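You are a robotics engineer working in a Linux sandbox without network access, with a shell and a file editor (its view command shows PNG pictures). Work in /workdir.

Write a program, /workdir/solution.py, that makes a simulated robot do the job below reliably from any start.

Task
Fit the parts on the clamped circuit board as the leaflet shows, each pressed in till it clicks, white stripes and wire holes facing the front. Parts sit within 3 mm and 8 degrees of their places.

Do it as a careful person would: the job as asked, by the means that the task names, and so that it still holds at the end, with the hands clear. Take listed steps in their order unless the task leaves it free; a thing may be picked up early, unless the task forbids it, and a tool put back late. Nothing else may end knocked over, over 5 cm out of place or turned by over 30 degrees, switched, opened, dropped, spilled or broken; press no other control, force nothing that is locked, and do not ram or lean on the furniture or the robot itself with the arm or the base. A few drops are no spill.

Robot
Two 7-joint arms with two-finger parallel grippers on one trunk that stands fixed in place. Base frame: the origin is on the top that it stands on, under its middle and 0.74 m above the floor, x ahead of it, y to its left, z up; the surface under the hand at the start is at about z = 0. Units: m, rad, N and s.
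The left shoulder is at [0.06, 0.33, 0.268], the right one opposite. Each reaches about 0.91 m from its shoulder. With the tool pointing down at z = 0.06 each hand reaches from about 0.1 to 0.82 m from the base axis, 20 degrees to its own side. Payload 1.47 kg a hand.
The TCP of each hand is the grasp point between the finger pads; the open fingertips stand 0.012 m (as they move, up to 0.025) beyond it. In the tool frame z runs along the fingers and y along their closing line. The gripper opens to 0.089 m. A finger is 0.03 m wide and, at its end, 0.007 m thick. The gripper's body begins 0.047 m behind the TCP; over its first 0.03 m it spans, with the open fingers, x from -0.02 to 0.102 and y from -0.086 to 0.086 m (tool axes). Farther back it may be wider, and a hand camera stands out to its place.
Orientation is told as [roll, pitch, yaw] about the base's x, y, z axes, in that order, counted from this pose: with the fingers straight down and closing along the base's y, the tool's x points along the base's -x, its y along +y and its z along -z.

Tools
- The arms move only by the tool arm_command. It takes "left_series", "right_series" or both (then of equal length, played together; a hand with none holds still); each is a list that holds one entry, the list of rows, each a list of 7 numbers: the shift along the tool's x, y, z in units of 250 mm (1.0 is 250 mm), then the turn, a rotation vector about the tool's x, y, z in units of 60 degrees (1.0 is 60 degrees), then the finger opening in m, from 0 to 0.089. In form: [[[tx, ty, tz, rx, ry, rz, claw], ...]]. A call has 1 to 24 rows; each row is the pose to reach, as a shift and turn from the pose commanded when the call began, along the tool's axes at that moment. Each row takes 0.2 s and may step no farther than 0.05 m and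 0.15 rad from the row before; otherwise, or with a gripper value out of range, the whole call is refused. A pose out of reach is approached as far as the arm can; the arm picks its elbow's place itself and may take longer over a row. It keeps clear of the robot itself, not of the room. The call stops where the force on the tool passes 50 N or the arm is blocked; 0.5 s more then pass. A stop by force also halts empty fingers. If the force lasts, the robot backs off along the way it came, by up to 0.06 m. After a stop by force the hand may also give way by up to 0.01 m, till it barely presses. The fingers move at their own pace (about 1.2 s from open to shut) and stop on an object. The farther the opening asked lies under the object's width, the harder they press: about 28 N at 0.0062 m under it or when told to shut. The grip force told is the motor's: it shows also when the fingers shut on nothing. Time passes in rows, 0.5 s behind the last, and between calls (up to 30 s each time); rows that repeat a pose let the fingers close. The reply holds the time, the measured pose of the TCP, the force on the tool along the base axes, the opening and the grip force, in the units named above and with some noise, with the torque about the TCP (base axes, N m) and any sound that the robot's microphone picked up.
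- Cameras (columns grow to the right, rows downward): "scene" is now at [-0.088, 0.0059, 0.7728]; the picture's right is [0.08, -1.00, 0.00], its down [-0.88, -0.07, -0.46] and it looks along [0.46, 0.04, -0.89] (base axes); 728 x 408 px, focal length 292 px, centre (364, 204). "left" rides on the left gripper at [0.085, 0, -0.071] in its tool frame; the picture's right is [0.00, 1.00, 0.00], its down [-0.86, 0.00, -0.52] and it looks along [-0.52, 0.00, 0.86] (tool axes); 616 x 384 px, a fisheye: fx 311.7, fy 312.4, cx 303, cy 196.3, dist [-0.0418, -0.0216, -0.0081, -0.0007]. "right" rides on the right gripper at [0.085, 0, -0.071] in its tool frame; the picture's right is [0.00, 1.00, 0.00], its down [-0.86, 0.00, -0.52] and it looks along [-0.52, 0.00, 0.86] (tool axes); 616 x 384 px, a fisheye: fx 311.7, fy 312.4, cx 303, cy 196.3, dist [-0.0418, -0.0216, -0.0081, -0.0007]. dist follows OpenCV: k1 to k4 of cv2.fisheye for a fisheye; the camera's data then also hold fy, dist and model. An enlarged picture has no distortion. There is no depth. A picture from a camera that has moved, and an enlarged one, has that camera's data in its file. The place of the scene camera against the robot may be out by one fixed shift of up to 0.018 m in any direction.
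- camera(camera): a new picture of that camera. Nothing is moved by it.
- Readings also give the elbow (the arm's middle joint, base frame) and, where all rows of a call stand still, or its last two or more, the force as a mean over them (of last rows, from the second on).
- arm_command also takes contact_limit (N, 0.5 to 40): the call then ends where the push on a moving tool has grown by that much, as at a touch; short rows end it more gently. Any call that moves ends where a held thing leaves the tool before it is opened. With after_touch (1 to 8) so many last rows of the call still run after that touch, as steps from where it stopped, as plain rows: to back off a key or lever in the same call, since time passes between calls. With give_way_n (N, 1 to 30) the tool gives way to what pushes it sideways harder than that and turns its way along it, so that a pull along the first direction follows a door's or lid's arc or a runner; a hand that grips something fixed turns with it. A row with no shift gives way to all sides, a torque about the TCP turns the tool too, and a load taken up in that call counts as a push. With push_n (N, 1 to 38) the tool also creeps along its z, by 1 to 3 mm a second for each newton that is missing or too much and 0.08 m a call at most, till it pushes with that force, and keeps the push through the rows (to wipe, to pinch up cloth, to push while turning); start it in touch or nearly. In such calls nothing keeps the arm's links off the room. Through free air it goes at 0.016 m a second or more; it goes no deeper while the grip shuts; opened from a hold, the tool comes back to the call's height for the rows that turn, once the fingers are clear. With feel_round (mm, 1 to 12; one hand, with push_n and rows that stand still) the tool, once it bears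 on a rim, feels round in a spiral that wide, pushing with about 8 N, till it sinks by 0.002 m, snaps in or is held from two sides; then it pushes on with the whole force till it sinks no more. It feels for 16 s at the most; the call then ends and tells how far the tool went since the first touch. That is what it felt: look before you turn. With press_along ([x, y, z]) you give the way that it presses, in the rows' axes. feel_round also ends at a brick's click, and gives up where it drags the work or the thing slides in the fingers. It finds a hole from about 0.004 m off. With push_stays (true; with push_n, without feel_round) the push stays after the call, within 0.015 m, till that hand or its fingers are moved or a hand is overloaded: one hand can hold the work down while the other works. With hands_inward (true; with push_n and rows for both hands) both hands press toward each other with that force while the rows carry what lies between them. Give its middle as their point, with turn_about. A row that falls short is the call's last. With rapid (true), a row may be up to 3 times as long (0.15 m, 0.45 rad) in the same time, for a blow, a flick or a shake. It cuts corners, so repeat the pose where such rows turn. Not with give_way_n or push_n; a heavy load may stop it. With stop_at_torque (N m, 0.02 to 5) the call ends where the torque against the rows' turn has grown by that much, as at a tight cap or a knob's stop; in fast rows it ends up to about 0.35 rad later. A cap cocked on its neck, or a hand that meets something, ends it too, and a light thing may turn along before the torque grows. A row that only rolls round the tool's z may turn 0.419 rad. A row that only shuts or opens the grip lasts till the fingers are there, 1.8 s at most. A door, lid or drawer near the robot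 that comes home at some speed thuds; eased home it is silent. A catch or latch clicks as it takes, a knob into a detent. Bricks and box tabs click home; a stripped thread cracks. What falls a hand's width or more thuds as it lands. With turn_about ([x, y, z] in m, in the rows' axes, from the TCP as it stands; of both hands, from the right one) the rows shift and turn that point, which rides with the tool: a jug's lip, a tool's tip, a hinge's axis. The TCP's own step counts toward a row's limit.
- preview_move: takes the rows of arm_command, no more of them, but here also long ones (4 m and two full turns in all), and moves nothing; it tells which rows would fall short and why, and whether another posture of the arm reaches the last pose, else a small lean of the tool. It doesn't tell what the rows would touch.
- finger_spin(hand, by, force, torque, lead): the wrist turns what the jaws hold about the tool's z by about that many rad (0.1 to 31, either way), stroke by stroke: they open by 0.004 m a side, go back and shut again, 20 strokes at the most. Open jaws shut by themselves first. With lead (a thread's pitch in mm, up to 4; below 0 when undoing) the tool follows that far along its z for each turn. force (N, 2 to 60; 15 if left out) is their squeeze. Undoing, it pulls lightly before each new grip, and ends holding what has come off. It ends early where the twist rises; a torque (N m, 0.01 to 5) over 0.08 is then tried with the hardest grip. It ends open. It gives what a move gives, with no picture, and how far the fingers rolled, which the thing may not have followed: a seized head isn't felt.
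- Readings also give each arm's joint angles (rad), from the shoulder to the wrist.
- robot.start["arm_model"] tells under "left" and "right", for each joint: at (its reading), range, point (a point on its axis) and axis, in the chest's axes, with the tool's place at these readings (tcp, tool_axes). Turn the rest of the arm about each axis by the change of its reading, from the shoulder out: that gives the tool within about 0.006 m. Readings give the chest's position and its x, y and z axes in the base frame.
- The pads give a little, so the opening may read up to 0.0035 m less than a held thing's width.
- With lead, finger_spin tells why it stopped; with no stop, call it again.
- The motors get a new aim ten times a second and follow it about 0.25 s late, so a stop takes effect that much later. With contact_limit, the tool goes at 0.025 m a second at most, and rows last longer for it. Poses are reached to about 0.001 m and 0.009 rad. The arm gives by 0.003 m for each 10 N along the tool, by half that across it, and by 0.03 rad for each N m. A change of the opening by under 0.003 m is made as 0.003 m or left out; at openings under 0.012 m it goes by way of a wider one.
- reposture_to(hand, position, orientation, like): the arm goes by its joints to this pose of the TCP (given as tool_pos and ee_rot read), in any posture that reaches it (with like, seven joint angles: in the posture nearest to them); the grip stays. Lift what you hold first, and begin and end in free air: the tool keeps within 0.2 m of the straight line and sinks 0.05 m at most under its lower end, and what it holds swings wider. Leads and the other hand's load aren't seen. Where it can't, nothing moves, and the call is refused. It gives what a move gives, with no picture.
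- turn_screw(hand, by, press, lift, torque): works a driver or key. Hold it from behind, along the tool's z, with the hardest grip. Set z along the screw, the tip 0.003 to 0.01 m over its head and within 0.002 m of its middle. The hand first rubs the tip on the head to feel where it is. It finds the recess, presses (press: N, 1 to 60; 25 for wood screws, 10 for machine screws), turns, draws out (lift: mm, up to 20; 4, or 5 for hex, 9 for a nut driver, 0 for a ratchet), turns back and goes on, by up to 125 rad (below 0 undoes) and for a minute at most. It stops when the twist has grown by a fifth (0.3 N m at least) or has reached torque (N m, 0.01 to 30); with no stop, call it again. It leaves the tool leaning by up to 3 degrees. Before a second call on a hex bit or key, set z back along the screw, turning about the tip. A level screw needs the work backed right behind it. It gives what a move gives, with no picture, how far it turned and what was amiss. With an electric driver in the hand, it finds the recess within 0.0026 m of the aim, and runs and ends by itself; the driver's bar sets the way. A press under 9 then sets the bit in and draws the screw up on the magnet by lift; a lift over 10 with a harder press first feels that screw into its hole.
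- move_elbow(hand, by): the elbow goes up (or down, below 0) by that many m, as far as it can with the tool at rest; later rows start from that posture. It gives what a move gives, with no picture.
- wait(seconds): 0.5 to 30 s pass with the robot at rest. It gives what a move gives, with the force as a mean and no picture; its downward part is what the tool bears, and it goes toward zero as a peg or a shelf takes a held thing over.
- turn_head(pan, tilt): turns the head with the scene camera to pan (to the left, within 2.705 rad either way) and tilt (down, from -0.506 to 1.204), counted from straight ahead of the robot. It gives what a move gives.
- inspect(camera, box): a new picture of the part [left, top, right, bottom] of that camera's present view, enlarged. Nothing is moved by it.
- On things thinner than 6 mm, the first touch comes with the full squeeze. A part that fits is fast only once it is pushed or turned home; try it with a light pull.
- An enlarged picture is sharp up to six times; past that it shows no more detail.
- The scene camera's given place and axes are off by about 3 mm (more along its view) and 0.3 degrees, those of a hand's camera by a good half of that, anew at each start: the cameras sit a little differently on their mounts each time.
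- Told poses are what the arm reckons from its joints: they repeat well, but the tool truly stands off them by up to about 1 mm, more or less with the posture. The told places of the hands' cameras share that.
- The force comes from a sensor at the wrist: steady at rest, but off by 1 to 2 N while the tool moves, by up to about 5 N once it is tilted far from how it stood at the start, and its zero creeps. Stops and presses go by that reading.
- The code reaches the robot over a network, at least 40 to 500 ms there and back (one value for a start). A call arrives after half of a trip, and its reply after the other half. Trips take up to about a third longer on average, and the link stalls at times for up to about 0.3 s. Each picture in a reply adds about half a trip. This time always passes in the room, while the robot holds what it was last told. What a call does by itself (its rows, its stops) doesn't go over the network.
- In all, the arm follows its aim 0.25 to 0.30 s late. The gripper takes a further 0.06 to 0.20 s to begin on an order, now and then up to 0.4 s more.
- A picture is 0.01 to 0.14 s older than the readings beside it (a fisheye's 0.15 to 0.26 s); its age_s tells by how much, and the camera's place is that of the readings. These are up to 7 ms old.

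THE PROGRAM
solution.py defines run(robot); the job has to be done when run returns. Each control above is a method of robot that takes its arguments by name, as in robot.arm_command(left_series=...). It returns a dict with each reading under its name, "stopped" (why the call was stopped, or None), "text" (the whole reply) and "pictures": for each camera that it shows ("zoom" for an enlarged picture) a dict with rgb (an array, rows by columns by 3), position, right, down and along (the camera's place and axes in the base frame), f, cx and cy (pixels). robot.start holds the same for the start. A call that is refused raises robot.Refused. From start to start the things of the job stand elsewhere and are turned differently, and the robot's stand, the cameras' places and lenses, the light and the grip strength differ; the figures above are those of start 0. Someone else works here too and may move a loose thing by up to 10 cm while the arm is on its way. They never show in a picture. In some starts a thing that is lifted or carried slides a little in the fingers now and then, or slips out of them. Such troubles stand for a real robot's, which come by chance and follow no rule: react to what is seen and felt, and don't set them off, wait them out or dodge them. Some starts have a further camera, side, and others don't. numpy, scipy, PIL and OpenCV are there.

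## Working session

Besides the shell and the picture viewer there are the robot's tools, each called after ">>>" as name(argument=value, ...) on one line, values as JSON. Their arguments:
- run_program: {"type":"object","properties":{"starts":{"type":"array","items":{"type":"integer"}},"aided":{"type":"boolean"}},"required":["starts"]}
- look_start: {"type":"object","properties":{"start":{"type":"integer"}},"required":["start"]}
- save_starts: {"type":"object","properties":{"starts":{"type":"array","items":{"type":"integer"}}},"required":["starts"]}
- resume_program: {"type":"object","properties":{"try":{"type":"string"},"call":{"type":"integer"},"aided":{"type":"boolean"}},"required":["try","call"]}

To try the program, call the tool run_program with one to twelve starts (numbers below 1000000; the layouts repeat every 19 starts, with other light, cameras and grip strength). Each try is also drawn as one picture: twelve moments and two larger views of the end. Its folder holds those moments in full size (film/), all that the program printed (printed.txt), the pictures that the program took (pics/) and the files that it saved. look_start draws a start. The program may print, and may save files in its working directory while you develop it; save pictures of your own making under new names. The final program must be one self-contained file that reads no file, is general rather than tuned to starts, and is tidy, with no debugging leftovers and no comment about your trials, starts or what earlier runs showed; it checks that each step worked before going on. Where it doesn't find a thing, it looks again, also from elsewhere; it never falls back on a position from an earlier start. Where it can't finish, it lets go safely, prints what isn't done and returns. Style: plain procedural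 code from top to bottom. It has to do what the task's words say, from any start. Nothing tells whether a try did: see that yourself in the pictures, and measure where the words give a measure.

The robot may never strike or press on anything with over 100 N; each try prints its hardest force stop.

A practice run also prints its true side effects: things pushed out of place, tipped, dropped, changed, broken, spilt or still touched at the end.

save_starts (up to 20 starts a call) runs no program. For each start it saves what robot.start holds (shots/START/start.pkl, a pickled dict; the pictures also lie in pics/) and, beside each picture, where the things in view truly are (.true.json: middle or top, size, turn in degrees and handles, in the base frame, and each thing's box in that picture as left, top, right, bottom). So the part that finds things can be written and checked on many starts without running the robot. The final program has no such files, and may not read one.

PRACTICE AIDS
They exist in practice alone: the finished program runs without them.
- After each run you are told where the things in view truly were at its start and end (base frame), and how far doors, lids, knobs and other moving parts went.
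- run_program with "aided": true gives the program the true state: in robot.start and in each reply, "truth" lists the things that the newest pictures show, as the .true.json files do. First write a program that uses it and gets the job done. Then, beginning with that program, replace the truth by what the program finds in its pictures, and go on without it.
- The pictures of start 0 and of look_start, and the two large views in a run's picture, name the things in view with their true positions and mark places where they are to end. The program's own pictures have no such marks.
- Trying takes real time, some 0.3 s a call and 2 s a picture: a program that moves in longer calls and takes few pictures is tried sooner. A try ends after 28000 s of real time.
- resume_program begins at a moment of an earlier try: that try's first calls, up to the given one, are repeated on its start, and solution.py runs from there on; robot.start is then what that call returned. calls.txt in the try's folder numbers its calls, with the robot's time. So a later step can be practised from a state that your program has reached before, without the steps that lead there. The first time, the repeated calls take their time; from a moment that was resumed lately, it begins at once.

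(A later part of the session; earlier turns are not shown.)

```bash
cd /workdir && cat src/h_grasp.py
```

```text
# ---------------------------------------------------------------- taking hold of a part
# A part is taken by its "top" (ready to be fitted), by its "foot" (to be passed to the other hand),
# or "anyhow" (to be laid down where there is more room).

FINGER_HALF = 0.016
HOVER = 0.045


def finger_points(widths, margin):
    """For each width, points in the room that the fingers sweep, counted from the middle between their tips."""
    x, side, share, level = np.array(list(itertools.product(np.linspace(-1, 1, 9), (1, -1), (0, 0.5, 1), range(5)))).T
    back, thickness = np.array([(0, 7), (5, 8), (11, 13), (22, 13), (35, 14)])[level.astype(int)].T * MM
    y = side * (np.asarray(widths)[:, None] / 2 + MM + share * (margin + thickness - MM))
    return np.stack(np.broadcast_arrays(x * FINGER_HALF, y, -back), -1)


def pinch(model, axes, tips):
    """For fingertip places in a part's frame: those places centred on what the pads meet, its widths and areas (mm2)."""
    faces = model["faces"]
    bearing = faces[:, 6] * (faces[:, 7] != PAINTS.index("pin"))
    x, y, z = (faces[:, :3] @ axes).T
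    spots = tips @ axes
    inside = np.minimum(0.015 - np.abs(x - spots[:, :1]), spots[:, 2:] - MM - z)
    ends = [np.where(inside > -1.5 * MM, side * y, -1).max(1) for side in (1, -1)]
    areas = [((inside > 1.5 * MM) & (side * y > end[:, None] - 0.6 * MM)) @ bearing for side, end in zip((1, -1), ends)]
    spots[:, 1] = (ends[0] - ends[1]) / 2
    return spots @ axes.T, ends[0] + ends[1], np.minimum(*areas)


def tip_places(kind, role, axes):
    """Fingertip places to try, in the part's frame, and a bonus for the deeper ones."""
    model = MODELS[kind]
    if role == "top":
        heights = np.arange(max(0.008, model["top"] - 0.022), model["top"] - 0.006, MM)
        return np.outer(heights, UP), 30 * (model["top"] - heights)
    if role == "foot":
        depths = np.arange(0, 14, 0.5) * MM
        return UP * FOOT[kind] * MM + FINGER_HALF * axes[:, 0] + np.outer(depths, axes[:, 2]), 30 * depths
    across, depths = np.array(list(itertools.product(np.arange(-21, 22, 3), np.arange(-14, 13, 1.5)))).T * MM
    return UP * model["top"] / 2 + np.outer(across, axes[:, 0]) + np.outer(depths, axes[:, 2]), 15 * depths


def grasp_attitudes(model, pose, role):
    """Ways of turning the hand to a part, as the tool's axes in the part's frame, each with its merit."""
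    level = np.arctan2(pose[1][2, 0], -pose[1][2, 1])
    rolls = [turn(UP * roll) for roll in (level + np.arange(24) * np.pi / 12 if model["round"] else np.arange(4) * np.pi / 2)]
    from_top = np.array([[0, 1, 0], [1, 0, 0], [0, 0, -1]])
    if role == "top":
        return [(roll @ from_top, 1) for roll in rolls]
    if role == "foot":
        return [(roll @ turn([slant - np.pi / 2, 0, 0]) @ from_top, 1 - 2.5 * abs(slant)) for roll in rolls for slant in (0, -0.2, 0.2)]
    angles = np.arange(16) * np.pi / 8
    across = [(roll @ turn([angle, 0, 0]) @ from_top, 0.6 * abs(np.sin(angle))) for roll in rolls for angle in angles]
    return across + [(turn(UP * (angle + level * model["round"])) @ turn([0, way, 0]) @ from_top, 0)
                     for angle in angles for way in (np.pi / 2, -np.pi / 2)]


def grasp_options(cell, thing, role):
    """The best grasp that is clear of the surroundings, for each way of turning the hand to the part."""
    model, pose = MODELS[thing["kind"]], thing["pose"]
    near = [other for other in obstacles(cell, thing) if box_distance(thing["point"], [other]) < 0.08]
    options = []
    for axes, merit in grasp_attitudes(model, pose, role):
        rotation = pose[1] @ axes
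        tilt = np.arccos(np.clip(-rotation[2, 2], -1, 1))
        if tilt > 0.9:
            continue
        tips, bonus = tip_places(thing["kind"], role, axes)
        tips, widths, areas = pinch(model, axes, tips)
        firm = areas >= 12
        tips, widths = place(pose, tips[firm]), widths[firm]
        merits = merit + np.minimum(areas[firm] / 100, 1) + bonus[firm] - tilt ** 2
        for place_tried, axes_tried in cell["attempted"]:
            merits -= (np.linalg.norm(tips - place_tried, axis=1) < 0.012) * (np.linalg.norm(rotation - axes_tried) < 0.25)
        found = []
        for margin in (0.007, 0.0035) if firm.any() else ():
            points = tips[:, None] + finger_points(widths, margin) @ rotation.T
            gaps = box_distance(points, near).min(1)
            rated = merits + 60 * margin + 120 * np.minimum(gaps, 0.005)
            rated[(gaps < 1.2 * MM) | (points[..., 2].min(1) < 1.3 * MM)] = -np.inf
            k = rated.argmax()
            tool = tips[k] - finger_reach(widths[k]) * rotation[:, 2], rotation
            found.append({"merit": rated[k], "tool": tool, "tips": tips[k], "width": widths[k],
                          "opening": widths[k] + 2 * margin, "role": role})
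        options += sorted((option for option in found if option["merit"] > -np.inf), key=lambda option: -option["merit"])[:1]
    return options


def plan_grasp(cell, thing, roles):
    """The best grasp in one of the roles, with the hand that can make it; or None."""
    options = [option for role in roles for option in grasp_options(cell, thing, role)]
    plans = []
    for option in sorted(options, key=lambda option: -option["merit"])[:40]:
        if plans and option["merit"] < max(plan["merit"] for plan in plans):
            break
        for hand in HANDS:
            trial = dict(cell, width={**cell["width"], hand: option["opening"]})
            found = find_posture(trial, hand, [backed_off(option["tool"], HOVER), option["tool"]])
            if found:
                cost = 0.3 * found[0] + 0.05 * is_parked(cell, hand) + 0.3 * abs(thing["point"][1] - 0.3 * SIDE[hand])
                plans.append(dict(option, hand=hand, merit=option["merit"] - cost))
    return max(plans, key=lambda plan: plan["merit"], default=None)


def stiffness(axes, shift, twist):
    """A hold for refine: so stiff along and about each of three axes."""
    zero = np.zeros((3, 3))
    return np.block([[axes @ np.diag(shift) @ axes.T, zero], [zero, 1e-4 * axes @ np.diag(twist) @ axes.T]])


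def squared_up(model, pose, width):
    """A part's pose in the tool frame once the pads have turned its faces to them and pushed it to the middle."""
    closing = pose[1][1].copy()
    if model["round"] and abs(closing[2]) < 0.7:
        closing[2] = 0
    else:
        closing[np.abs(closing) < np.abs(closing).max()] = 0
    rotation = turn(np.cross(pose[1] @ unit(closing), [0, 1, 0])) @ pose[1]
    pose = place(pose, model["middle"]) - rotation @ model["middle"], rotation
    centred, widths, _ = pinch(model, rotation.T, place(invert(pose), [UP * finger_reach(width)]))
    return shifted(pose, -place(pose, centred[0]) * (0, 1, 0) * (widths[0] > 0))


def grip(cell, hand, kind, pose, width):
    """Shut the fingers on the part at a pose; True if they come to rest at its width."""
    in_hand = squared_up(MODELS[kind], compose(invert(tool_pose(cell, hand)), pose), width)
    reached = set_fingers(cell, hand, 0)
    cell["holds"][hand] = {"kind": kind, "pose": in_hand}
    debug("grip", hand, kind, round(width, 4), reached, cell["reading"][hand + "_grasp_force"])
    return width - 0.004 < reached < width + 0.0025


def still_holds(cell, hand):
    """Whether the part is still between the fingers; if not, the table has to be surveyed again."""
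    if cell["holds"][hand] and cell["width"][hand] < 0.004:
        debug("LOST", hand, cell["holds"][hand]["kind"], tool_pose(cell, hand)[0])
        cell["holds"][hand], cell["stale"] = None, True
    return cell["holds"][hand] is not None


def let_go(cell, hand, opening):
    set_fingers(cell, hand, min(opening, OPEN))
    cell["holds"][hand] = None
    withdraw(cell, hand, HOVER)


def block_holding(cell, thing):
    """The kitting block that a part's pins stick in, or None."""
    for block in cell["low"][len(FIXTURE):]:
        if thing["pose"][1][2, 2] > 0.9 and box_distance(thing["pose"][0], [block]) < 0.004:
            return block
    return None


def hold_down(cell, hand, block, part_at, pulling):
    """Press shut fingertips on a block, near a part that the other arm, in a posture, is to pull out of it."""
    set_fingers(cell, hand, 0)
    inward, plans = unit((block[0] - part_at) * (1, 1, 0)), []
    for distance, aside, lean, roll in itertools.product((0.06, 0.09), (0, -0.7, 0.7, -1.4, 1.4), (0.4, 0.7), (0, np.pi)):
        rotation = axes_from(UP, -UP * np.cos(lean) - turn(UP * aside) @ inward * np.sin(lean)) @ turn(UP * roll)
        tips = (part_at + distance * inward) * (1, 1, 0) + UP * (2 * block[2][2] + FINGER_HALF * np.sin(lean))
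        tool = backed_off((tips, rotation), finger_reach(0))
        found = find_posture(cell, hand, [shifted(tool, 0.04 * UP), tool], pulling)
        if found and box_distance(tips, [thing["box"] for thing in cell["loose"]]) > 0.025:
            plans.append((found[0] + 10 * distance, found[1], tool))
    for _, joints, tool in sorted(plans, key=lambda plan: plan[0])[:3]:
        if travel(cell, hand, joints, shifted(tool, 0.04 * UP)):
            slide(cell, hand, shifted(tool, 0.003 * UP))
            press(cell, hand, 22, push_stays=True)
            return cell["reading"][hand + "_contact_force"][2] > 10
    return False


def pick(cell, thing, plan):
    """Take a part as planned, after a last look at it, and lift it; True if the hand holds it."""
    hand, model = plan["hand"], MODELS[thing["kind"]]
    grasp = compose(invert(thing["pose"]), plan["tool"])
    cell["attempted"].append((plan["tips"], plan["tool"][1]))
    set_fingers(cell, hand, plan["opening"])
    if not go_to(cell, hand, [backed_off(plan["tool"], HOVER), plan["tool"]]):
        return False
    view = look(cell, hand, thing["point"], 0.04)
    score, pose = best_fit(model, [thing["pose"]], [view], (2.5, 1.2, 0.6), stiffness(np.eye(3), (0.2, 0.2, 300), (300, 300, 30)))
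    debug("last look", model, thing["pose"], pose, score, view)
    if score < 0.3 * LEAST_EVIDENCE:
        return False
    tool = shifted(plan["tool"], (compose(pose, grasp)[0] - plan["tool"][0]) * (1, 1, 0))
    if not close_in(cell, hand, tool, HOVER - 0.01):
        return False
    if not grip(cell, hand, thing["kind"], pose, plan["width"]):
        let_go(cell, hand, max(plan["opening"], cell["width"][hand] + 0.006))
        return False
    forget(cell, thing)
    lift(cell, hand, 0.06)
    return still_holds(cell, hand)


def look_in_hand(cell, hand, also=None):
    """Measure how the part sits in the fingers. Returns the picture, which may show a further point; None if it is gone."""
    held, tool = cell["holds"][hand], tool_pose(cell, hand)
    model = MODELS[held["kind"]]
    middle = place(compose(tool, held["pose"]), model["middle"])
    view = look(cell, hand, middle if also is None else (middle + also) / 2, 0.036 if also is None else 0.048)
    if not still_holds(cell, hand):
        return None
    tool = view["tool"]
    pose = compose(tool, held["pose"])
    middle = place(pose, model["middle"])
    by_top = abs(held["pose"][1][2, 2]) > 0.7
    hold = stiffness(tool[1], (1.5, 10, 1.5), (3 if model["round"] and not by_top else 300, 3, 3 if model["round"] and by_top else 300))
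    score, fitted = best_fit(model, [pose], [view], (1.5, 0.8, 0.5), hold)
    slips = [compose((middle + tool[1] @ (x, 0, z), turn(angle * tool[1][:, 1])), shifted(pose, -middle))
             for x, z, angle in itertools.product((-0.003, 0, 0.003), (-0.003, 0, 0.003, 0.006), (-0.25, 0, 0.25))]
    slipped = best_fit(model, slips, [view], (2, 1, 0.5), hold)
    debug("slipped", round(score), round(slipped[0]))
    if slipped[0] > score + 8:
        score, fitted = slipped
    if by_top or model["round"]:
        rolls = np.arange(1, 12) * np.pi / 6 if model["round"] else [np.pi]
        rolled = best_fit(model, [compose(fitted, (np.zeros(3), turn(UP * roll))) for roll in rolls], [view], (1, 0.5), hold)
        debug("rolled", round(score), round(rolled[0]))
        if rolled[0] > score + 10:
            score, fitted = rolled
    debug("in hand", model, pose, fitted, score, view)
    held["pose"] = compose(invert(tool), fitted)
    return view


def free_places(cell, hand):
    """Places on the mat with room all round and well within reach; near ones that were not used before come first."""
    points = np.array(list(itertools.product(np.arange(0.18, 0.56, 0.02), np.arange(-0.56, 0.57, 0.02), [0.005])))
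    merit = np.minimum(box_distance(points, obstacles(cell) + grown(cell["tall"], 0.08)), 0.065)
    merit -= 0.04 * np.linalg.norm(points - tool_pose(cell, hand)[0], axis=1)
    for arm in cell["arm"].values():
        merit -= 0.5 * np.maximum(0, 0.27 - np.linalg.norm((points - arm["points"][0])[:, :2], axis=1))
    for used, _ in cell["attempted"][-3:]:
        merit -= 0.02 * (np.linalg.norm(points - used, axis=1) < 0.06)
    return points[np.argsort(-merit)[:150:3]] * (1, 1, 0)


def resting_lean(held):
    """How far to lean the tool about its closing line for a held part to rest on a side, or on four pins."""
    rotation = held["pose"][1]
    if MODELS[held["kind"]]["round"]:
        sides = [np.cross(rotation[:, 2], [0, 1, 0]) if abs(rotation[1, 2]) < 0.5 else UP]
    else:
        sides = [side for side in rotation.T[:2] if abs(side[1]) < 0.5]
    sides += [-side for side in sides]
    if len(SHAPES[held["kind"]][1]) == 4 and abs(rotation[1, 2]) < 0.5:
        sides.append(-rotation[:, 2])
    return np.clip(min((np.arctan2(side[0], side[2]) for side in sides), key=abs), -0.8, 0.8)


def put_down(cell, hand):
    """Lay what a hand holds on a free place, as nearly flat as the grasp allows, and let go."""
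    if not still_holds(cell, hand):
        return
    held = cell["holds"][hand]
    model, lean = MODELS[held["kind"]], resting_lean(held)
    width = cell["width"][hand]
    solid = np.vstack([place(held["pose"], model["corners"]), finger_points([width], 0)[0] + UP * finger_reach(width)])
    for point in free_places(cell, hand):
        plans = []
        for heading in np.arange(8) * np.pi / 4:
            rotation = turn(UP * heading) @ TOOL_DOWN @ turn([0, -lean, 0])
            tool = point - rotation @ place(held["pose"], model["middle"]) * (1, 1, 0) - UP * (solid @ rotation[2]).min(), rotation
            found = find_posture(cell, hand, [shifted(tool, 0.05 * UP), shifted(tool, 0.002 * UP)])
            if found:
                plans.append((found[0], tool))
        tool = min(plans, key=lambda plan: plan[0])[1] if plans else None
        if tool and go_to(cell, hand, [shifted(tool, 0.05 * UP), shifted(tool, 0.002 * UP)]):
            slide(cell, hand, shifted(tool, 0.012 * UP))
            slide(cell, hand, shifted(tool, -0.003 * UP), step=0.003, contact_limit=4)
            cell["loose"].append(dict(as_thing(held["kind"], compose(tool, held["pose"])), point=point + 0.012 * UP))
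            break
    else:
        tool = tool_pose(cell, hand)
        slide(cell, hand, shifted(tool, -UP * tool[0][2]), step=0.01, contact_limit=4)
        cell["stale"] = True
    debug("put down", hand, tool[0])
    let_go(cell, hand, width + 0.014)
```

```bash
cd /workdir && cat src/i_fit.py && cat dev/exp.py
```

```text
# ---------------------------------------------------------------- passing a part on and fitting it

def hand_over(cell, giver):
    """Pass a part that is held by its foot to the other hand, which takes it by its top; True if that holds it."""
    taker, held = OTHER[giver], cell["holds"][giver]
    model, side = MODELS[held["kind"]], SIDE[giver]
    rotation = turn([0, 1.05, 0]) @ axes_from(np.array([0, side, -1.0]), [0, -side, -1])
    crossed = np.array([[0, 0, 1], [0, -1, 0], [1, 0, 0]])

    def taking():
        """The taker's pose in the giver's tool frame, and the width and area that it would hold."""
        tips = np.array([-FINGER_HALF - 0.002, 0, place(held["pose"], UP * (model["top"] - 0.005))[2]])
        _, widths, areas = pinch(model, held["pose"][1].T @ crossed, place(invert(held["pose"]), tips[None]))
        width = np.clip(widths[0], 0.01, 0.05)
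        return backed_off((tips, crossed), finger_reach(width)), width, areas[0]

    relative, width, _ = taking()
    set_fingers(cell, taker, width + 0.014)
    for height in (0.1, 0.125, 0.15):
        station = backed_off((np.array([max(0.18, cell["board"][0][0] - 0.145), 0, height]), rotation), 0.02)
        meeting = compose(station, relative)
        ways = {giver: [station, backed_off(station, HOVER)], taker: [backed_off(meeting, HOVER), meeting]}
        if all(find_posture(cell, hand, poses) for hand, poses in ways.items()):
            break
    if not (all(go_to(cell, hand, poses) and still_holds(cell, giver) for hand, poses in ways.items()) and look_in_hand(cell, giver)):
        return False
    relative, width, area = taking()
    debug("taking", relative[0] / MM, width, area)
    if area < 12 or held["pose"][1][0, 2] > -0.88:
        return False
    if not (close_in(cell, taker, compose(tool_pose(cell, giver), relative), 0.025) and still_holds(cell, giver)):
        withdraw(cell, taker, HOVER)
        return False
    if not grip(cell, taker, held["kind"], compose(tool_pose(cell, giver), held["pose"]), width):
        let_go(cell, taker, width + 0.02)
        return False
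    let_go(cell, giver, cell["width"][giver] + 0.014)
    park(cell, giver)
    return still_holds(cell, taker)


def seat_on(board, index):
    _, x, y = PLACES[index]
    return compose(board, (np.array([x, y, 0]) * MM, np.eye(3)))


def over_seat(cell, hand, seat, height):
    """The tool pose that puts the held part so high over its seat."""
    return compose(shifted(seat, height * UP), invert(cell["holds"][hand]["pose"]))


def height_over(cell, hand, seat):
    return compose(tool_pose(cell, hand), cell["holds"][hand]["pose"])[0][2] - seat[0][2]


def take_aim(cell, hand, index):
    """Hold the part over its place and measure both in one picture; returns the seat's pose, or None."""
    held, seat = cell["holds"][hand], seat_on(cell["board"], index)
    if held["kind"] == "ring choke" and held["pose"][1][0, 1] > 0:
        held["pose"] = compose(held["pose"], (np.zeros(3), turn(UP * np.pi)))
    for _ in range(3):
        hover = over_seat(cell, hand, seat, 0.02)
        if np.linalg.norm(tool_pose(cell, hand)[0] - hover[0]) > 0.02 or np.linalg.norm(tool_pose(cell, hand)[1] - hover[1]) > 0.3:
            if tool_pose(cell, hand)[0][2] < 0.1:
                lift(cell, hand, 0.04)
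            if not (go_to(cell, hand, [shifted(hover, 0.045 * UP), shifted(hover, -0.015 * UP)]) and still_holds(cell, hand)):
                return None
        slide(cell, hand, hover, step=0.012)
        view = look_in_hand(cell, hand, seat[0])
        if view is None:
            return None
        holes, pixels = find_rings(view, cell["board"], HOLES, 4)
        board, count = fit_board(view, cell["board"], holes, pixels, (0.05, 0.05, 10, 3))
        seat = seat_on(board, index)
        debug("aim", count, (seat[0] - seat_on(cell["board"], index)[0]) / MM)
        aimed = over_seat(cell, hand, seat, 0.02)
        if np.linalg.norm(aimed[0] - hover[0]) < 0.003 and np.linalg.norm(turn_between(aimed[1], hover[1])) < 0.08:
            break
    return seat


def press(cell, hand, force, **options):
    """Push straight down with a force; True if a click was heard."""
    down = (-UP @ tool_pose(cell, hand)[1]).tolist()
    reply = command(cell, hand, np.zeros((3, 6)), push_n=force, press_along=down, **options)
    debug("press", reply["stopped"], reply.get("heard"), reply.get(f"the {hand} tool went since the first touch"), reply[hand + "_contact_force"])
    return heard_click(reply)


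def heard_click(reply):
    return any(word in str(reply.get("heard")) for word in ("snap", "click"))


def standing_height(cell, hand, kind, seat):
    """How high over its seat a part stands that the hand has let go of, or None if it isn't there."""
    model = MODELS[kind]
    view = look(cell, hand, place(seat, model["middle"]), 0.04)
    starts = [shifted(seat, height * MM * UP) for height in (0, 2.5, 5)]
    score, pose = best_fit(model, starts, [view], (1.5, 0.8, 0.5), stiffness(np.eye(3), (100, 100, 0.1), (200, 200, 200)))
    debug("standing", model, seat, pose, score, view)
    return pose[0][2] - seat[0][2] if score > 0.5 * LEAST_EVIDENCE else None


def push_home(cell, hand, kind, seat):
    """Press on a part's top with the shut fingertips; True if it clicks or is down."""
    rotation = axes_from(tool_pose(cell, hand)[1][:, 0], -UP)
    on_top = backed_off((seat[0] + UP * MODELS[kind]["top"], rotation), finger_reach(0))
    slide(cell, hand, backed_off(on_top, 0.03))
    set_fingers(cell, hand, 0)
    slide(cell, hand, backed_off(on_top, 0.008))
    clicked = heard_click(slide(cell, hand, backed_off(on_top, -0.012), step=0.001, contact_limit=36))
    debug("fingertips", clicked, cell["reading"]["stopped"], (tool_pose(cell, hand)[0] - on_top[0]) / MM, cell["reading"][hand + "_contact_force"])
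    withdraw(cell, hand, HOVER)
    set_fingers(cell, hand, 0.05)
    height = standing_height(cell, hand, kind, seat)
    return clicked or (height is not None and height < 0.001)


def insert(cell, hand, index):
    """Fit the held part at its place; True once it has clicked home."""
    kind = PLACES[index][0]
    for _ in range(3):
        seat = take_aim(cell, hand, index)
        if seat is None:
            return False
        blocked = slide(cell, hand, over_seat(cell, hand, seat, (PIN_LENGTH + 2) * MM), step=0.005, contact_limit=5)["stopped"]
        if not still_holds(cell, hand):
            return False
        if blocked and height_over(cell, hand, seat) > 0.011:
            cell["stale"] = True
            break
        clicked = press(cell, hand, 22, feel_round=4)
        debug("height", height_over(cell, hand, seat) / MM, (tool_pose(cell, hand)[0] - over_seat(cell, hand, seat, 0)[0]) / MM)
        if clicked or (look_in_hand(cell, hand) and height_over(cell, hand, seat) < 0.004):
            let_go(cell, hand, cell["width"][hand] + 0.008)
            if clicked or (standing_height(cell, hand, kind, seat) is not None and push_home(cell, hand, kind, seat)):
                return True
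            cell["stale"] = True
        if not still_holds(cell, hand):
            break
        lift(cell, hand, 0.012)
    lift(cell, hand, 0.04)
    return False


def fit_part(cell, index):
    """Find, take and fit the part for one place, beginning anew after a mishap; True if it is fitted."""
    kind, missed = PLACES[index][0], 0
    cell["failed"] = {hand: [] for hand in HANDS}
    cell["to fit"] = list(dict.fromkeys(later for later, _, _ in PLACES[index:]))
    for _ in range(10):
        thing = find_part(cell, kind)
        if thing is None:
            return False
        plan = (missed % 3 < 2 and plan_grasp(cell, thing, ("top", "foot"))) or plan_grasp(cell, thing, ("anyhow",))
        debug("plan", kind, plan and {k: v for k, v in plan.items() if k != "tool"})
        if not (plan and pick(cell, thing, plan)):
            missed += 1
        elif plan["role"] != "anyhow":
            hand = plan["hand"]
            if plan["role"] == "foot":
                hand = OTHER[hand] if hand_over(cell, hand) else None
            if hand and insert(cell, hand, index):
                cell["fitted"].append(as_thing(kind, seat_on(cell["board"], index)))
                return True
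        if cell["holds"]["left"] or cell["holds"]["right"]:
            missed = 0
        for hand in HANDS:
            put_down(cell, hand)
    return False


def new_cell(robot):
    """All that the program knows; till it has looked, the whole table counts as cluttered."""
    start = robot.start
    cell = {"robot": robot, "lens": start["pictures"], "arm": {hand: read_arm(start, hand) for hand in HANDS},
            "asked": dict.fromkeys(HANDS, OPEN), "holds": dict.fromkeys(HANDS), "mount": dict.fromkeys(HANDS, CAMERA_AT),
            "mat": dict.fromkeys(HANDS), "scene error": np.zeros(3), "rounds": 0, "stale": False,
            "tall": [box(standing(0, 0), (520, -400, 0), (800, 400, 270))],
            "low": [box(standing(0, 0), (-1000, -1000, 0), (1000, 1000, 60))], "loose": [], "fitted": [],
            "attempted": [], "failed": {hand: [] for hand in HANDS}}
    note(cell, start)
    return cell


def fit_parts(cell):
    """Fit the parts in the leaflet's order; it ends at one that can't be fitted."""
    for index in range(len(cell["fitted"]), len(PLACES)):
        debug("=====", index, cell)
        if not fit_part(cell, index):
            break
    for hand in HANDS:
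        park(cell, hand)
    missing = [kind for kind, _, _ in PLACES[len(cell["fitted"]):]]
    print("Not done: " + ", ".join(missing) + " not fitted." if missing else "All parts are fitted and clicked home.")


def run(robot):
    cell = new_cell(robot)
    if learn_cell(cell):
        fit_parts(cell)
    else:
        print("Not done: the circuit board was not found, so no part is fitted.")

def run(robot):
    robot = _Proxy(robot, 300)
    import pickle
    cell = pickle.load(open('/workdir/runs/016_start26/cell10.pkl', 'rb')); cell['robot'] = robot; note(cell, robot.start)
    hand = 'left'; cell['asked'] = dict(cell['width']); cell["failed"] = {hand: [] for hand in HANDS}
    t0 = tool_pose(cell, hand); pose = (np.array([0.46, 0.2305, 0.012]), np.eye(3))
    def show(tag, wait=False):
        if wait: rest(cell)
        r = cell["reading"]; print(tag, ((tool_pose(cell, hand)[0] - t0[0]) / MM).round(1), r[hand + "_contact_force"], r[hand + "_moment"], r[hand + '_width'], r['right_contact_force'], r.get("heard") or '', r['stopped'] or '')
        T = robot.camera(camera='left')['truth']
        if tag == 'held': print([t for t in T if 'bulk' in t['name']][:1])
        print('     ', [[v for k, v in t.items() if k in ('centre','yaw','tilt','foot_top_z')] for t in T if ('bulk' in t['name'] and t['centre'][0]>.3 or 'left kit' in t['name'])])
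    block = block_holding(cell, {"pose": pose})
    print(hold_down(cell, 'right', block, pose[0], joints_of(cell, hand)), tool_pose(cell, 'right')[0]); show('held')
    t0 = shifted(t0, -0.008 * UP); slide(cell, hand, t0)
    set_fingers(cell, hand, 0); show('grip', False)
    for k in range(6):
        about = place(invert(tool_pose(cell, hand)), pose[0])
        angles = 0.14 * np.array([1, 2, 3, 2, 1, 0, -1, -2, -3, -2, -1, 0] * 2)
        rows = [np.concatenate([about - turn([a, 0, 0]) @ about - [0, 0, 0.004 + 0.00025 * i], [a, 0, 0]]) for i, a in enumerate(angles)]
        command(cell, hand, rows); show(f'rocked {k}')
        if cell["reading"][hand + "_contact_force"][2] > -1 and abs(cell["reading"][hand + "_moment"][2]) < 0.06: break
        set_fingers(cell, hand, 0.03); slide(cell, hand, t0); set_fingers(cell, hand, 0)
```

```bash
cd /workdir && cat src/a_head.py src/d_arms.py src/e_move.py
```

```text
"""Fit eleven through-hole parts on the clamped board, in the leaflet's order.

A lying part is taken by its pin end with one hand and passed to the other hand,
which takes it by its top. Poses come from fitting shape models to pictures.
A pose is a pair (position, rotation matrix); lengths are in m unless marked mm.
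"""
import itertools

import cv2
import numpy as np
from scipy.optimize import least_squares
from scipy.sparse import csr_matrix
from scipy.spatial import ConvexHull
from scipy.spatial.transform import Rotation

MM = 0.001
HANDS = ("left", "right")
OTHER = {"left": "right", "right": "left"}
SIDE = {"left": 1, "right": -1}
UP = np.array([0.0, 0.0, 1.0])
TOOL_DOWN = np.diag([-1.0, 1.0, -1.0])


# ---------------------------------------------------------------- geometry

def turn(vector):
    return Rotation.from_rotvec(vector).as_matrix()


def turn_between(first, second):
    """Rotation vector, in the outer frame, that takes one rotation to the other."""
    return Rotation.from_matrix(second @ np.swapaxes(first, -1, -2)).as_rotvec()


def unit(vector):
    vector = np.asarray(vector, float)
    return vector / (np.linalg.norm(vector, axis=-1, keepdims=True) + 1e-12)


def axes_from(x, z):
    """Rotation with the given z axis and its x axis as near to x as can be."""
    z = unit(z)
    x = unit(x - z * np.dot(x, z))
    return np.stack([x, np.cross(z, x), z], 1)


def compose(outer, inner):
    return outer[0] + outer[1] @ inner[0], outer[1] @ inner[1]


def invert(pose):
    return -pose[1].T @ pose[0], pose[1].T


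def place(pose, points):
    return np.asarray(points) @ pose[1].T + pose[0]


def shifted(pose, by):
    return pose[0] + by, pose[1]


def box(pose, low, high):
    """Obstacle (middle, axes, half sizes) that spans low..high (mm) in a pose's frame."""
    low, high = np.array(low) * MM, np.array(high) * MM
    return place(pose, (low + high) / 2), pose[1], (high - low) / 2


def grown(boxes, margin):
    return [(middle, axes, half + margin) for middle, axes, half in boxes]


def box_distance(points, boxes):
    """Signed distance of each point to the nearest of the boxes."""
    nearest = np.full(points.shape[:-1], 1.0)
    for middle, axes, half in boxes:
        over = np.abs((points - middle) @ axes) - half
        outside = np.sqrt((np.maximum(over, 0) ** 2).sum(-1))
        nearest = np.minimum(nearest, outside + np.minimum(over.max(-1), 0))
    return nearest


def corners_of(low, high):
    return np.array(list(itertools.product(*zip(low, high)))) * MM


def meets_boxes(eye, points, boxes):
    """Which of the lines of sight from an eye to the points, and a little beyond, meet one of the boxes."""
    met = np.zeros(points.shape[:-1], bool)
    for middle, axes, half in boxes:
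        start, rate = (eye - middle) @ axes, (points - eye) @ axes + 1e-9
        near, far = (-half * np.sign(rate) - start) / rate, (half * np.sign(rate) - start) / rate
        met |= np.maximum(near.max(-1), 0) < np.minimum(far.min(-1), 1.04)
    return met


# ---------------------------------------------------------------- arm model

OPEN = 0.089
CAMERA_AT = np.array([0.085, 0.0, -0.071])
CAMERA_AXES = axes_from(np.array([0.0, 1.0, 0.0]), [-0.519, 0.0, 0.855])
PARK = np.array([-1.45, -0.45, 0.0, 2.5, 0.0, 1.1, -1.0])
SEEDS = np.array([[swing, 0.0, 0.0, 2.2, 0.0, 1.0, roll] for swing in (-0.4, 1.0) for roll in (-2.4, 0.0, 2.4)]
                 + [[0.5 - lean, -0.5, lean, 2.4, 0.5 * lean, 1.2, roll] for lean in (-1, 1) for roll in (-2.6, 2.6)])


def finger_reach(width):
    """How far the fingertips stand beyond the TCP; they swing on 55 mm links."""
    return np.sqrt(0.055 ** 2 - (width / 2 - 0.009) ** 2) - 0.030


def read_arm(start, hand):
    model = start["arm_model"][hand]
    chest = np.array(start["chest position"]), np.array(start["chest axes"]).T
    axes = unit(np.array(model["axis"]) @ chest[1].T)
    cross = np.cross(np.eye(3), axes[:, None])
    tool_axes = Rotation.from_matrix(np.array(model["tool_axes"]).T).as_matrix()
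    return {"at": np.array(model["at"]), "range": np.array(model["range"]).T, "points": place(chest, model["point"]),
            "axes": axes, "cross": cross, "tool": compose(chest, (np.array(model["tcp"]), tool_axes))}


def forward(arm, joints):
    """Tool positions, tool axes, joint points and joint axes for rows of joint angles."""
    change = np.atleast_2d(joints) - arm["at"]
    rotation, shift = np.eye(3)[None], np.zeros((len(change), 3))
    points, axes = np.zeros((2, len(change), 7, 3))
    for j, cross in enumerate(arm["cross"]):
        points[:, j] = rotation @ arm["points"][j] + shift
        axes[:, j] = rotation @ arm["axes"][j]
        angle = change[:, j, None, None]
        rotation = rotation @ (np.eye(3) + np.sin(angle) * cross + (1 - np.cos(angle)) * (cross @ cross))
        shift = points[:, j] - rotation @ arm["points"][j]
    return rotation @ arm["tool"][0] + shift, rotation @ arm["tool"][1], points, axes


def inverse(arm, pose, joints, easing=35):
    """Joint angles for a pose from each row of seeds, and which of them reach it."""
    joints = np.array(np.atleast_2d(joints), float)
    low, high = arm["range"]
    for step in range(easing + 12):
        position, rotation, points, axes = forward(arm, joints)
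        error = np.hstack([pose[0] - position, 0.3 * turn_between(rotation, pose[1])])
        motion = np.concatenate([np.cross(axes, position[:, None] - points), 0.3 * axes], 2)
        jacobian = motion.transpose(0, 2, 1)
        ease = np.zeros_like(joints)
        if step < easing:
            ease = np.maximum(0, low + 0.5 - joints) - np.maximum(0, joints - high + 0.5)
            ease -= joints * [0, 0, 0.15, 0, 0.03, 0, 0]
        rest = error[..., None] - jacobian @ ease[..., None]
        change = ease + (motion @ np.linalg.solve(jacobian @ motion + 1e-4 * np.eye(6), rest))[..., 0]
        change *= np.minimum(1, 0.4 / (np.abs(change).max(1, keepdims=True) + 1e-9))
        joints = np.clip(joints + change, low, high)
    return joints, np.linalg.norm(error, axis=1) < 0.5 * MM


def joint_room(arm, joints):
    return np.minimum(joints - arm["range"][0], arm["range"][1] - joints).min(-1)


def hand_balls(width, holding, tips):
    """Rows of (x, y, z, radius) in the tool frame that cover the hand; with tips, also its fingertips and their load."""
    tip, half = finger_reach(width), width / 2
    balls = [(0.091, 0, -0.081, 0.022), (0.062, 0, -0.104, 0.014), (-0.038, 0, -0.098, 0.022),
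             (0, 0, -0.13, 0.047), (0, 0, -0.175, 0.047), (0, 0, -0.22, 0.052), (0, 0, -0.265, 0.05)]
    for side in (1, -1):
        balls += [(0, side * 0.022, -0.067, 0.028), (0, side * 0.018, -0.1, 0.036),
                  (0, side * (half + 0.012), tip - 0.048, 0.015), (0, side * (0.8 * half + 0.034), tip - 0.075, 0.016)]
        if tips:
            balls += [(x, side * (half + 0.005), tip - z, 0.009) for x in (-0.009, 0.009) for z in (0.007, 0.025)]
    if tips and holding:
        balls.append((0, 0, 0.026, 0.024))
    return np.array(balls)


def body_balls(cell, hand, joints, tips=True):
    """Middles and radii of the balls that cover an arm and its hand."""
    position, rotation, points, _ = forward(cell["arm"][hand], joints)
    balls = hand_balls(cell["width"][hand], cell["holds"][hand], tips)
    shoulder, elbow, wrist = points[:, 1], points[:, 3], points[:, 5]
    links = [shoulder + (points[:, 2] - shoulder) * k for k in (0, 0.35, 0.7)]
    links += [elbow + (wrist - elbow) * k for k in (0, 0.3, 0.55, 0.8, 1)]
    middles = np.concatenate([np.stack(links, 1), position[:, None] + balls[:, :3] @ rotation.transpose(0, 2, 1)], 1)
    return middles, np.concatenate([[0.11, 0.085, 0.07, 0.1, 0.075, 0.06, 0.07, 0.075], balls[:, 3]])


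def trunk_balls(cell):
    """Rows of (x, y, z, radius) that cover the two arm columns and the camera mast."""
    balls = [(-0.02 - 0.06 * z, 0, z, 0.05) for z in np.arange(0, 0.85, 0.05)] + [(-0.015, 0, 0, 0.075)]
    for hand in HANDS:
        x, y, _ = cell["arm"][hand]["points"][0]
        balls += [(x, y, z, 0.058) for z in np.arange(0.03, 0.25, 0.04)] + [(x, y, -0.005, 0.068)]
    return np.array(balls)


def clearance(cell, hand, joints, boxes, other_joints=None, tips=True):
    """Least gap of an arm to the table, the boxes and the rest of the robot, for each posture."""
    middles, radii = body_balls(cell, hand, joints, tips)
    middles, radii = middles[:, 3:], radii[3:]
    gap = (np.minimum(box_distance(middles, boxes), middles[..., 2]) - radii).min(1)
    others, other_radii = body_balls(cell, OTHER[hand], joints_of(cell, OTHER[hand]) if other_joints is None else other_joints)
    trunk = trunk_balls(cell)
    needed = radii[:, None] + np.concatenate([other_radii, trunk[:, 3]])
    needed[:5, :3] += 0.025
    needed[:5, -len(trunk):] -= np.where(trunk[:, 1] == 0, 0.01, 0.08)
    apart = np.linalg.norm(middles[:, :, None] - np.vstack([others[0], trunk[:, :3]]), axis=-1) - needed
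    return np.minimum(gap, apart.min((1, 2)))


def joints_of(cell, hand):
    return np.array(cell["reading"][hand + "_joint angles"])


def tool_pose(cell, hand):
    reading = cell["reading"]
    rotation = Rotation.from_euler("xyz", reading[hand + "_ee_rot"]).as_matrix() @ TOOL_DOWN
    return np.array(reading[hand + "_tool_pos"]), rotation


def find_posture(cell, hand, poses, other_joints=PARK):
    """The best free posture for the first pose from which the arm can go on to the others.

    In the later poses the fingertips may be close to things. Returns (cost, joint angles), or None.
    """
    arm = cell["arm"][hand]
    now = joints_of(cell, hand)
    joints, good = inverse(arm, poses[0], np.vstack([SEEDS, now]))
    joints = joints[good]
    if not len(joints):
        return None
    room, following = joint_room(arm, joints), joints
    boxes = obstacles(cell)
    good = clearance(cell, hand, joints, boxes, other_joints) > 0.004
    for pose in poses[1:]:
        following, reached = inverse(arm, pose, following, easing=0)
        room = np.minimum(room, joint_room(arm, following))
        good &= reached & (clearance(cell, hand, following, boxes, other_joints, tips=False) > -0.002)
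    stretch = np.maximum(0, 1.0 - following[:, 3])
    cost = (6 * np.maximum(0, 0.3 - room) + 0.4 * np.abs(joints[:, 2]) + 0.2 * np.abs(joints[:, 4]) + stretch
            + np.maximum(0, 0.2 - joints[:, 5]) + 0.06 * np.abs(joints - now).max(1))
    for failed in cell["failed"][hand]:
        cost += 5 * (np.abs(joints - failed).max(1) < 0.3)
    cost[~good | (room < 0.06) | (stretch > 0.4) | (joints[:, 1] < -1.3) | (joints[:, 3] > 2.8)] = np.inf
    best = np.argmin(cost)
    return (cost[best], joints[best]) if np.isfinite(cost[best]) else None


# ---------------------------------------------------------------- moving and looking

def note(cell, reply):
    cell["reading"] = reply
    cell["width"] = {hand: reply[hand + "_width"] for hand in HANDS}
    return reply


def rest(cell):
    return note(cell, cell["robot"].wait(seconds=0.5))


def obstacles(cell, but=None):
    """Boxes for all that is known to stand on the table."""
    return cell["tall"] + cell["low"] + [thing["box"] for thing in cell["loose"] + cell["fitted"] if thing is not but]


def command(cell, hand, rows, **options):
    """Play rows of a shift (m) and a turn (rad) along the tool's axes, the fingers staying as last asked."""
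    rows = [(np.divide(row, [0.25] * 3 + [np.pi / 3] * 3)).tolist() + [cell["asked"][hand]] for row in rows]
    return note(cell, cell["robot"].arm_command(**{hand + "_series": [rows]}, **options))


def slide(cell, hand, pose, step=0.04, **options):
    """Take the tool along a straight line to a pose."""
    position, rotation = tool_pose(cell, hand)
    shift = rotation.T @ (pose[0] - position)
    twist = rotation.T @ turn_between(rotation, pose[1])
    count = int(np.clip(np.ceil(max(np.linalg.norm(shift) / step, np.linalg.norm(twist) / 0.14)), 1, 24))
    return command(cell, hand, np.outer(np.arange(1, count + 1) / count, np.concatenate([shift, twist])), **options)


def backed_off(tool, distance):
    return shifted(tool, -distance * tool[1][:, 2])


def withdraw(cell, hand, distance):
    """Back the tool off along its own axis."""
    slide(cell, hand, backed_off(tool_pose(cell, hand), distance), step=0.015)


def lift(cell, hand, distance):
    slide(cell, hand, shifted(tool_pose(cell, hand), distance * UP), step=0.012)


def close_in(cell, hand, pose, distance):
    """Feel the way along the tool's axis over the last distance to a pose; False if the hand can't get there."""
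    start = joints_of(cell, hand)
    slide(cell, hand, backed_off(pose, distance))
    stopped = slide(cell, hand, pose, step=0.005, contact_limit=5)["stopped"]
    short = np.linalg.norm(tool_pose(cell, hand)[0] - pose[0])
    debug("close in", stopped, ((tool_pose(cell, hand)[0] - pose[0]) @ pose[1] / MM).round(1))
    if short > 0.003:
        if not stopped:
            cell["failed"][hand].append(start)
        slide(cell, hand, backed_off(pose, distance), step=0.015)
    elif stopped:
        withdraw(cell, hand, 1.5 * MM)
    elif short > MM:
        slide(cell, hand, pose)
    return short <= 0.003


def set_fingers(cell, hand, opening):
    """Drive the fingers to an opening and return the width at which they come to rest."""
    if cell["asked"][hand] != opening:
        cell["asked"][hand] = float(opening)
        command(cell, hand, np.zeros((1, 6)))
    return cell["width"][hand]


def is_free_way(cell, hand, stops, boxes):
    """Whether the joints can go straight from posture to posture; only near its ends may the way be as tight as they are."""
    legs = [np.linspace(first, last, 6 + int(14 * np.abs(last - first).max())) for first, last in zip(stops, stops[1:])]
    lines = [forward(cell["arm"][hand], leg)[0] for leg in legs]
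    for line in lines:
        way = unit(line[-1] - line[0])
        astray = np.linalg.norm(line - line[0] - np.outer((line - line[0]) @ way, way), axis=1).max()
        if astray > 0.17 or line[:, 2].min() < min(line[0, 2], line[-1, 2]) - 0.04:
            return False
    gaps = clearance(cell, hand, np.vstack(legs), boxes)
    gone = np.concatenate([[0], np.cumsum(np.linalg.norm(np.diff(np.vstack(lines), axis=0), axis=1))])
    return (gaps > np.minimum(0.015, np.minimum(gaps[0] + 0.1 * gone, gaps[-1] + 0.1 * (gone[-1] - gone)) - 0.003)).all()


def detours(arm, hand, now, goal):
    """Rows of postures to go by: first ones that raise the tool and draw it in, then ones spread round the way."""
    ends = forward(arm, np.vstack([now, goal]))[0]
    ways = itertools.product(((0.05, 0), (0.1, 0), (0.05, 0.07), (0.16, 0.05), (0.1, 0.14), (0.1, -0.06)),
                             ((0.5,), (0.25, 0.75), (0, 1), (0, 0.5, 1)))
    for (rise, inward), shares in sorted(ways, key=lambda way: np.abs(way[0]).sum() + 0.04 * len(way[1])):
        joints = now + np.outer(shares, goal - now)
        position, rotation, _, _ = forward(arm, joints)
        position[:, 2] = np.maximum(position[:, 2], np.interp(shares, (0, 1), ends[:, 2])) + rise
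        position += inward * unit([0.25, 0.3 * SIDE[hand], 0] - position * [1, 1, 0])
        joints, reached = inverse(arm, (position, rotation), joints, easing=0)
        if reached.all():
            yield joints
    random = np.random.default_rng(0)
    for shares in [(0.5,), (0.2, 0.7), (0, 0.5, 1)] * 100:
        joints = now + np.outer(shares, goal - now) + random.normal(0, 0.25, 7)
        if joints[:, 3].max() < 2.75:
            yield joints


def plan_path(cell, hand, goal):
    """Postures that lead from the present one to the goal through free air, or None."""
    arm, now, boxes = cell["arm"][hand], joints_of(cell, hand), obstacles(cell) + grown(cell["tall"], 0.015)
    if is_free_way(cell, hand, [now, goal], boxes):
        return [goal]
    for between in detours(arm, hand, now, goal):
        if (joint_room(arm, between).min() > 0.02 and clearance(cell, hand, between, boxes).min() > 0.005
                and is_free_way(cell, hand, [now, *between, goal], boxes)):
            return [*between, goal]
    return None


def swing(cell, hand, joints, pose=None, splits=2):
    """One move by the joints; a move that the robot refuses is tried in halves."""
    if pose is None:
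        position, rotation, _, _ = forward(cell["arm"][hand], joints)
        pose = position[0], rotation[0]
    angles = Rotation.from_matrix(pose[1] @ TOOL_DOWN).as_euler("xyz")
    try:
        reply = cell["robot"].reposture_to(hand=hand, position=pose[0].tolist(), orientation=angles.tolist(),
                                           like=joints.tolist())
    except cell["robot"].Refused as e:
        debug("refused", hand, joints_of(cell, hand), joints, e)
        halfway = (joints_of(cell, hand) + joints) / 2
        return splits > 0 and swing(cell, hand, halfway, None, splits - 1) and swing(cell, hand, joints, pose, splits - 1)
    note(cell, reply)
    if reply["stopped"]:
        cell["stale"] = True
    debug("swing", hand, pose[0], joints, reply["time_s"], reply["stopped"])
    return np.linalg.norm(tool_pose(cell, hand)[0] - pose[0]) < 0.01


def travel(cell, hand, joints, pose=None):
    """Bring an arm to a posture through free air; a posture that it fails to reach is avoided from then on."""
    path = plan_path(cell, hand, joints)
    if path and all(swing(cell, hand, stop) for stop in path[:-1]) and swing(cell, hand, joints, pose):
        return True
    debug("no way" if path else "no path", hand, joints_of(cell, hand), joints)
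    cell["failed"][hand].append(joints)
    return False


def is_parked(cell, hand):
    return np.abs(joints_of(cell, hand) - PARK)[[1, 3]].max() < 0.3 and joints_of(cell, hand)[0] < -1.0


def park(cell, hand):
    """Swing an arm out to its own side, clear of the work and of the scene camera's view."""
    return is_parked(cell, hand) or travel(cell, hand, PARK)


def go_to(cell, hand, poses):
    """Travel to the first pose, in a posture from which the others can be reached; an idle other arm is parked."""
    found = find_posture(cell, hand, poses)
    if found is None:
        return False
    if not cell["holds"][OTHER[hand]]:
        park(cell, OTHER[hand])
    return travel(cell, hand, found[1], poses[0])


def aim_pose(point, heading, lean, distance):
    """Tool pose with its x axis toward a heading, leaning so far, whose camera looks at a point."""
    rotation = turn(UP * heading) @ turn([0, -lean, 0]) @ np.diag([1.0, -1.0, -1.0])
    return point - rotation @ (CAMERA_AT + distance * CAMERA_AXES[:, 2]), rotation


def as_view(picture, at, mat):
    """A picture with its camera's pose and the mat's tone in it."""
    axes = Rotation.from_matrix(np.stack([picture["right"], picture["down"], picture["along"]], 1)).as_matrix()
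    return {"rgb": picture["rgb"], "at": np.array(at), "axes": axes, "f": picture["f"],
            "centre": np.array([picture["cx"], picture["cy"]]), "mat": mat_tone(picture["rgb"], mat)}


def enlarged(cell, camera, middle, half):
    """An enlarged picture of a square round a pixel, kept within the camera's view."""
    size = np.array(cell["lens"][camera]["rgb"].shape[1::-1])
    half = np.clip(half, 52, size[1] / 2 - 1)
    middle = np.clip(middle, half, size - half)
    area = np.concatenate([middle - half, middle + half]).round().astype(int).tolist()
    return cell["robot"].inspect(camera=camera, box=area)["pictures"]["zoom"]


def look(cell, hand, point, radius):
    """An enlarged picture from a hand's camera of what lies within a radius of a point."""
    rest(cell)
    lens = cell["lens"][hand]
    tool = tool_pose(cell, hand)
    ray = (place(invert(tool), point) - CAMERA_AT) @ CAMERA_AXES
    off_axis = np.arctan2(np.hypot(ray[0], ray[1]), ray[2])
    middle = np.array([lens["cx"], lens["cy"]]) + lens["f"] * off_axis * unit(ray[:2])
    picture = enlarged(cell, hand, middle, lens["f"] * np.arctan(radius / np.linalg.norm(ray)))
    view = as_view(picture, place(tool, cell["mount"][hand]), cell["mat"][hand])
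    return dict(view, camera=hand, tool=tool, width=cell["width"][hand])
```

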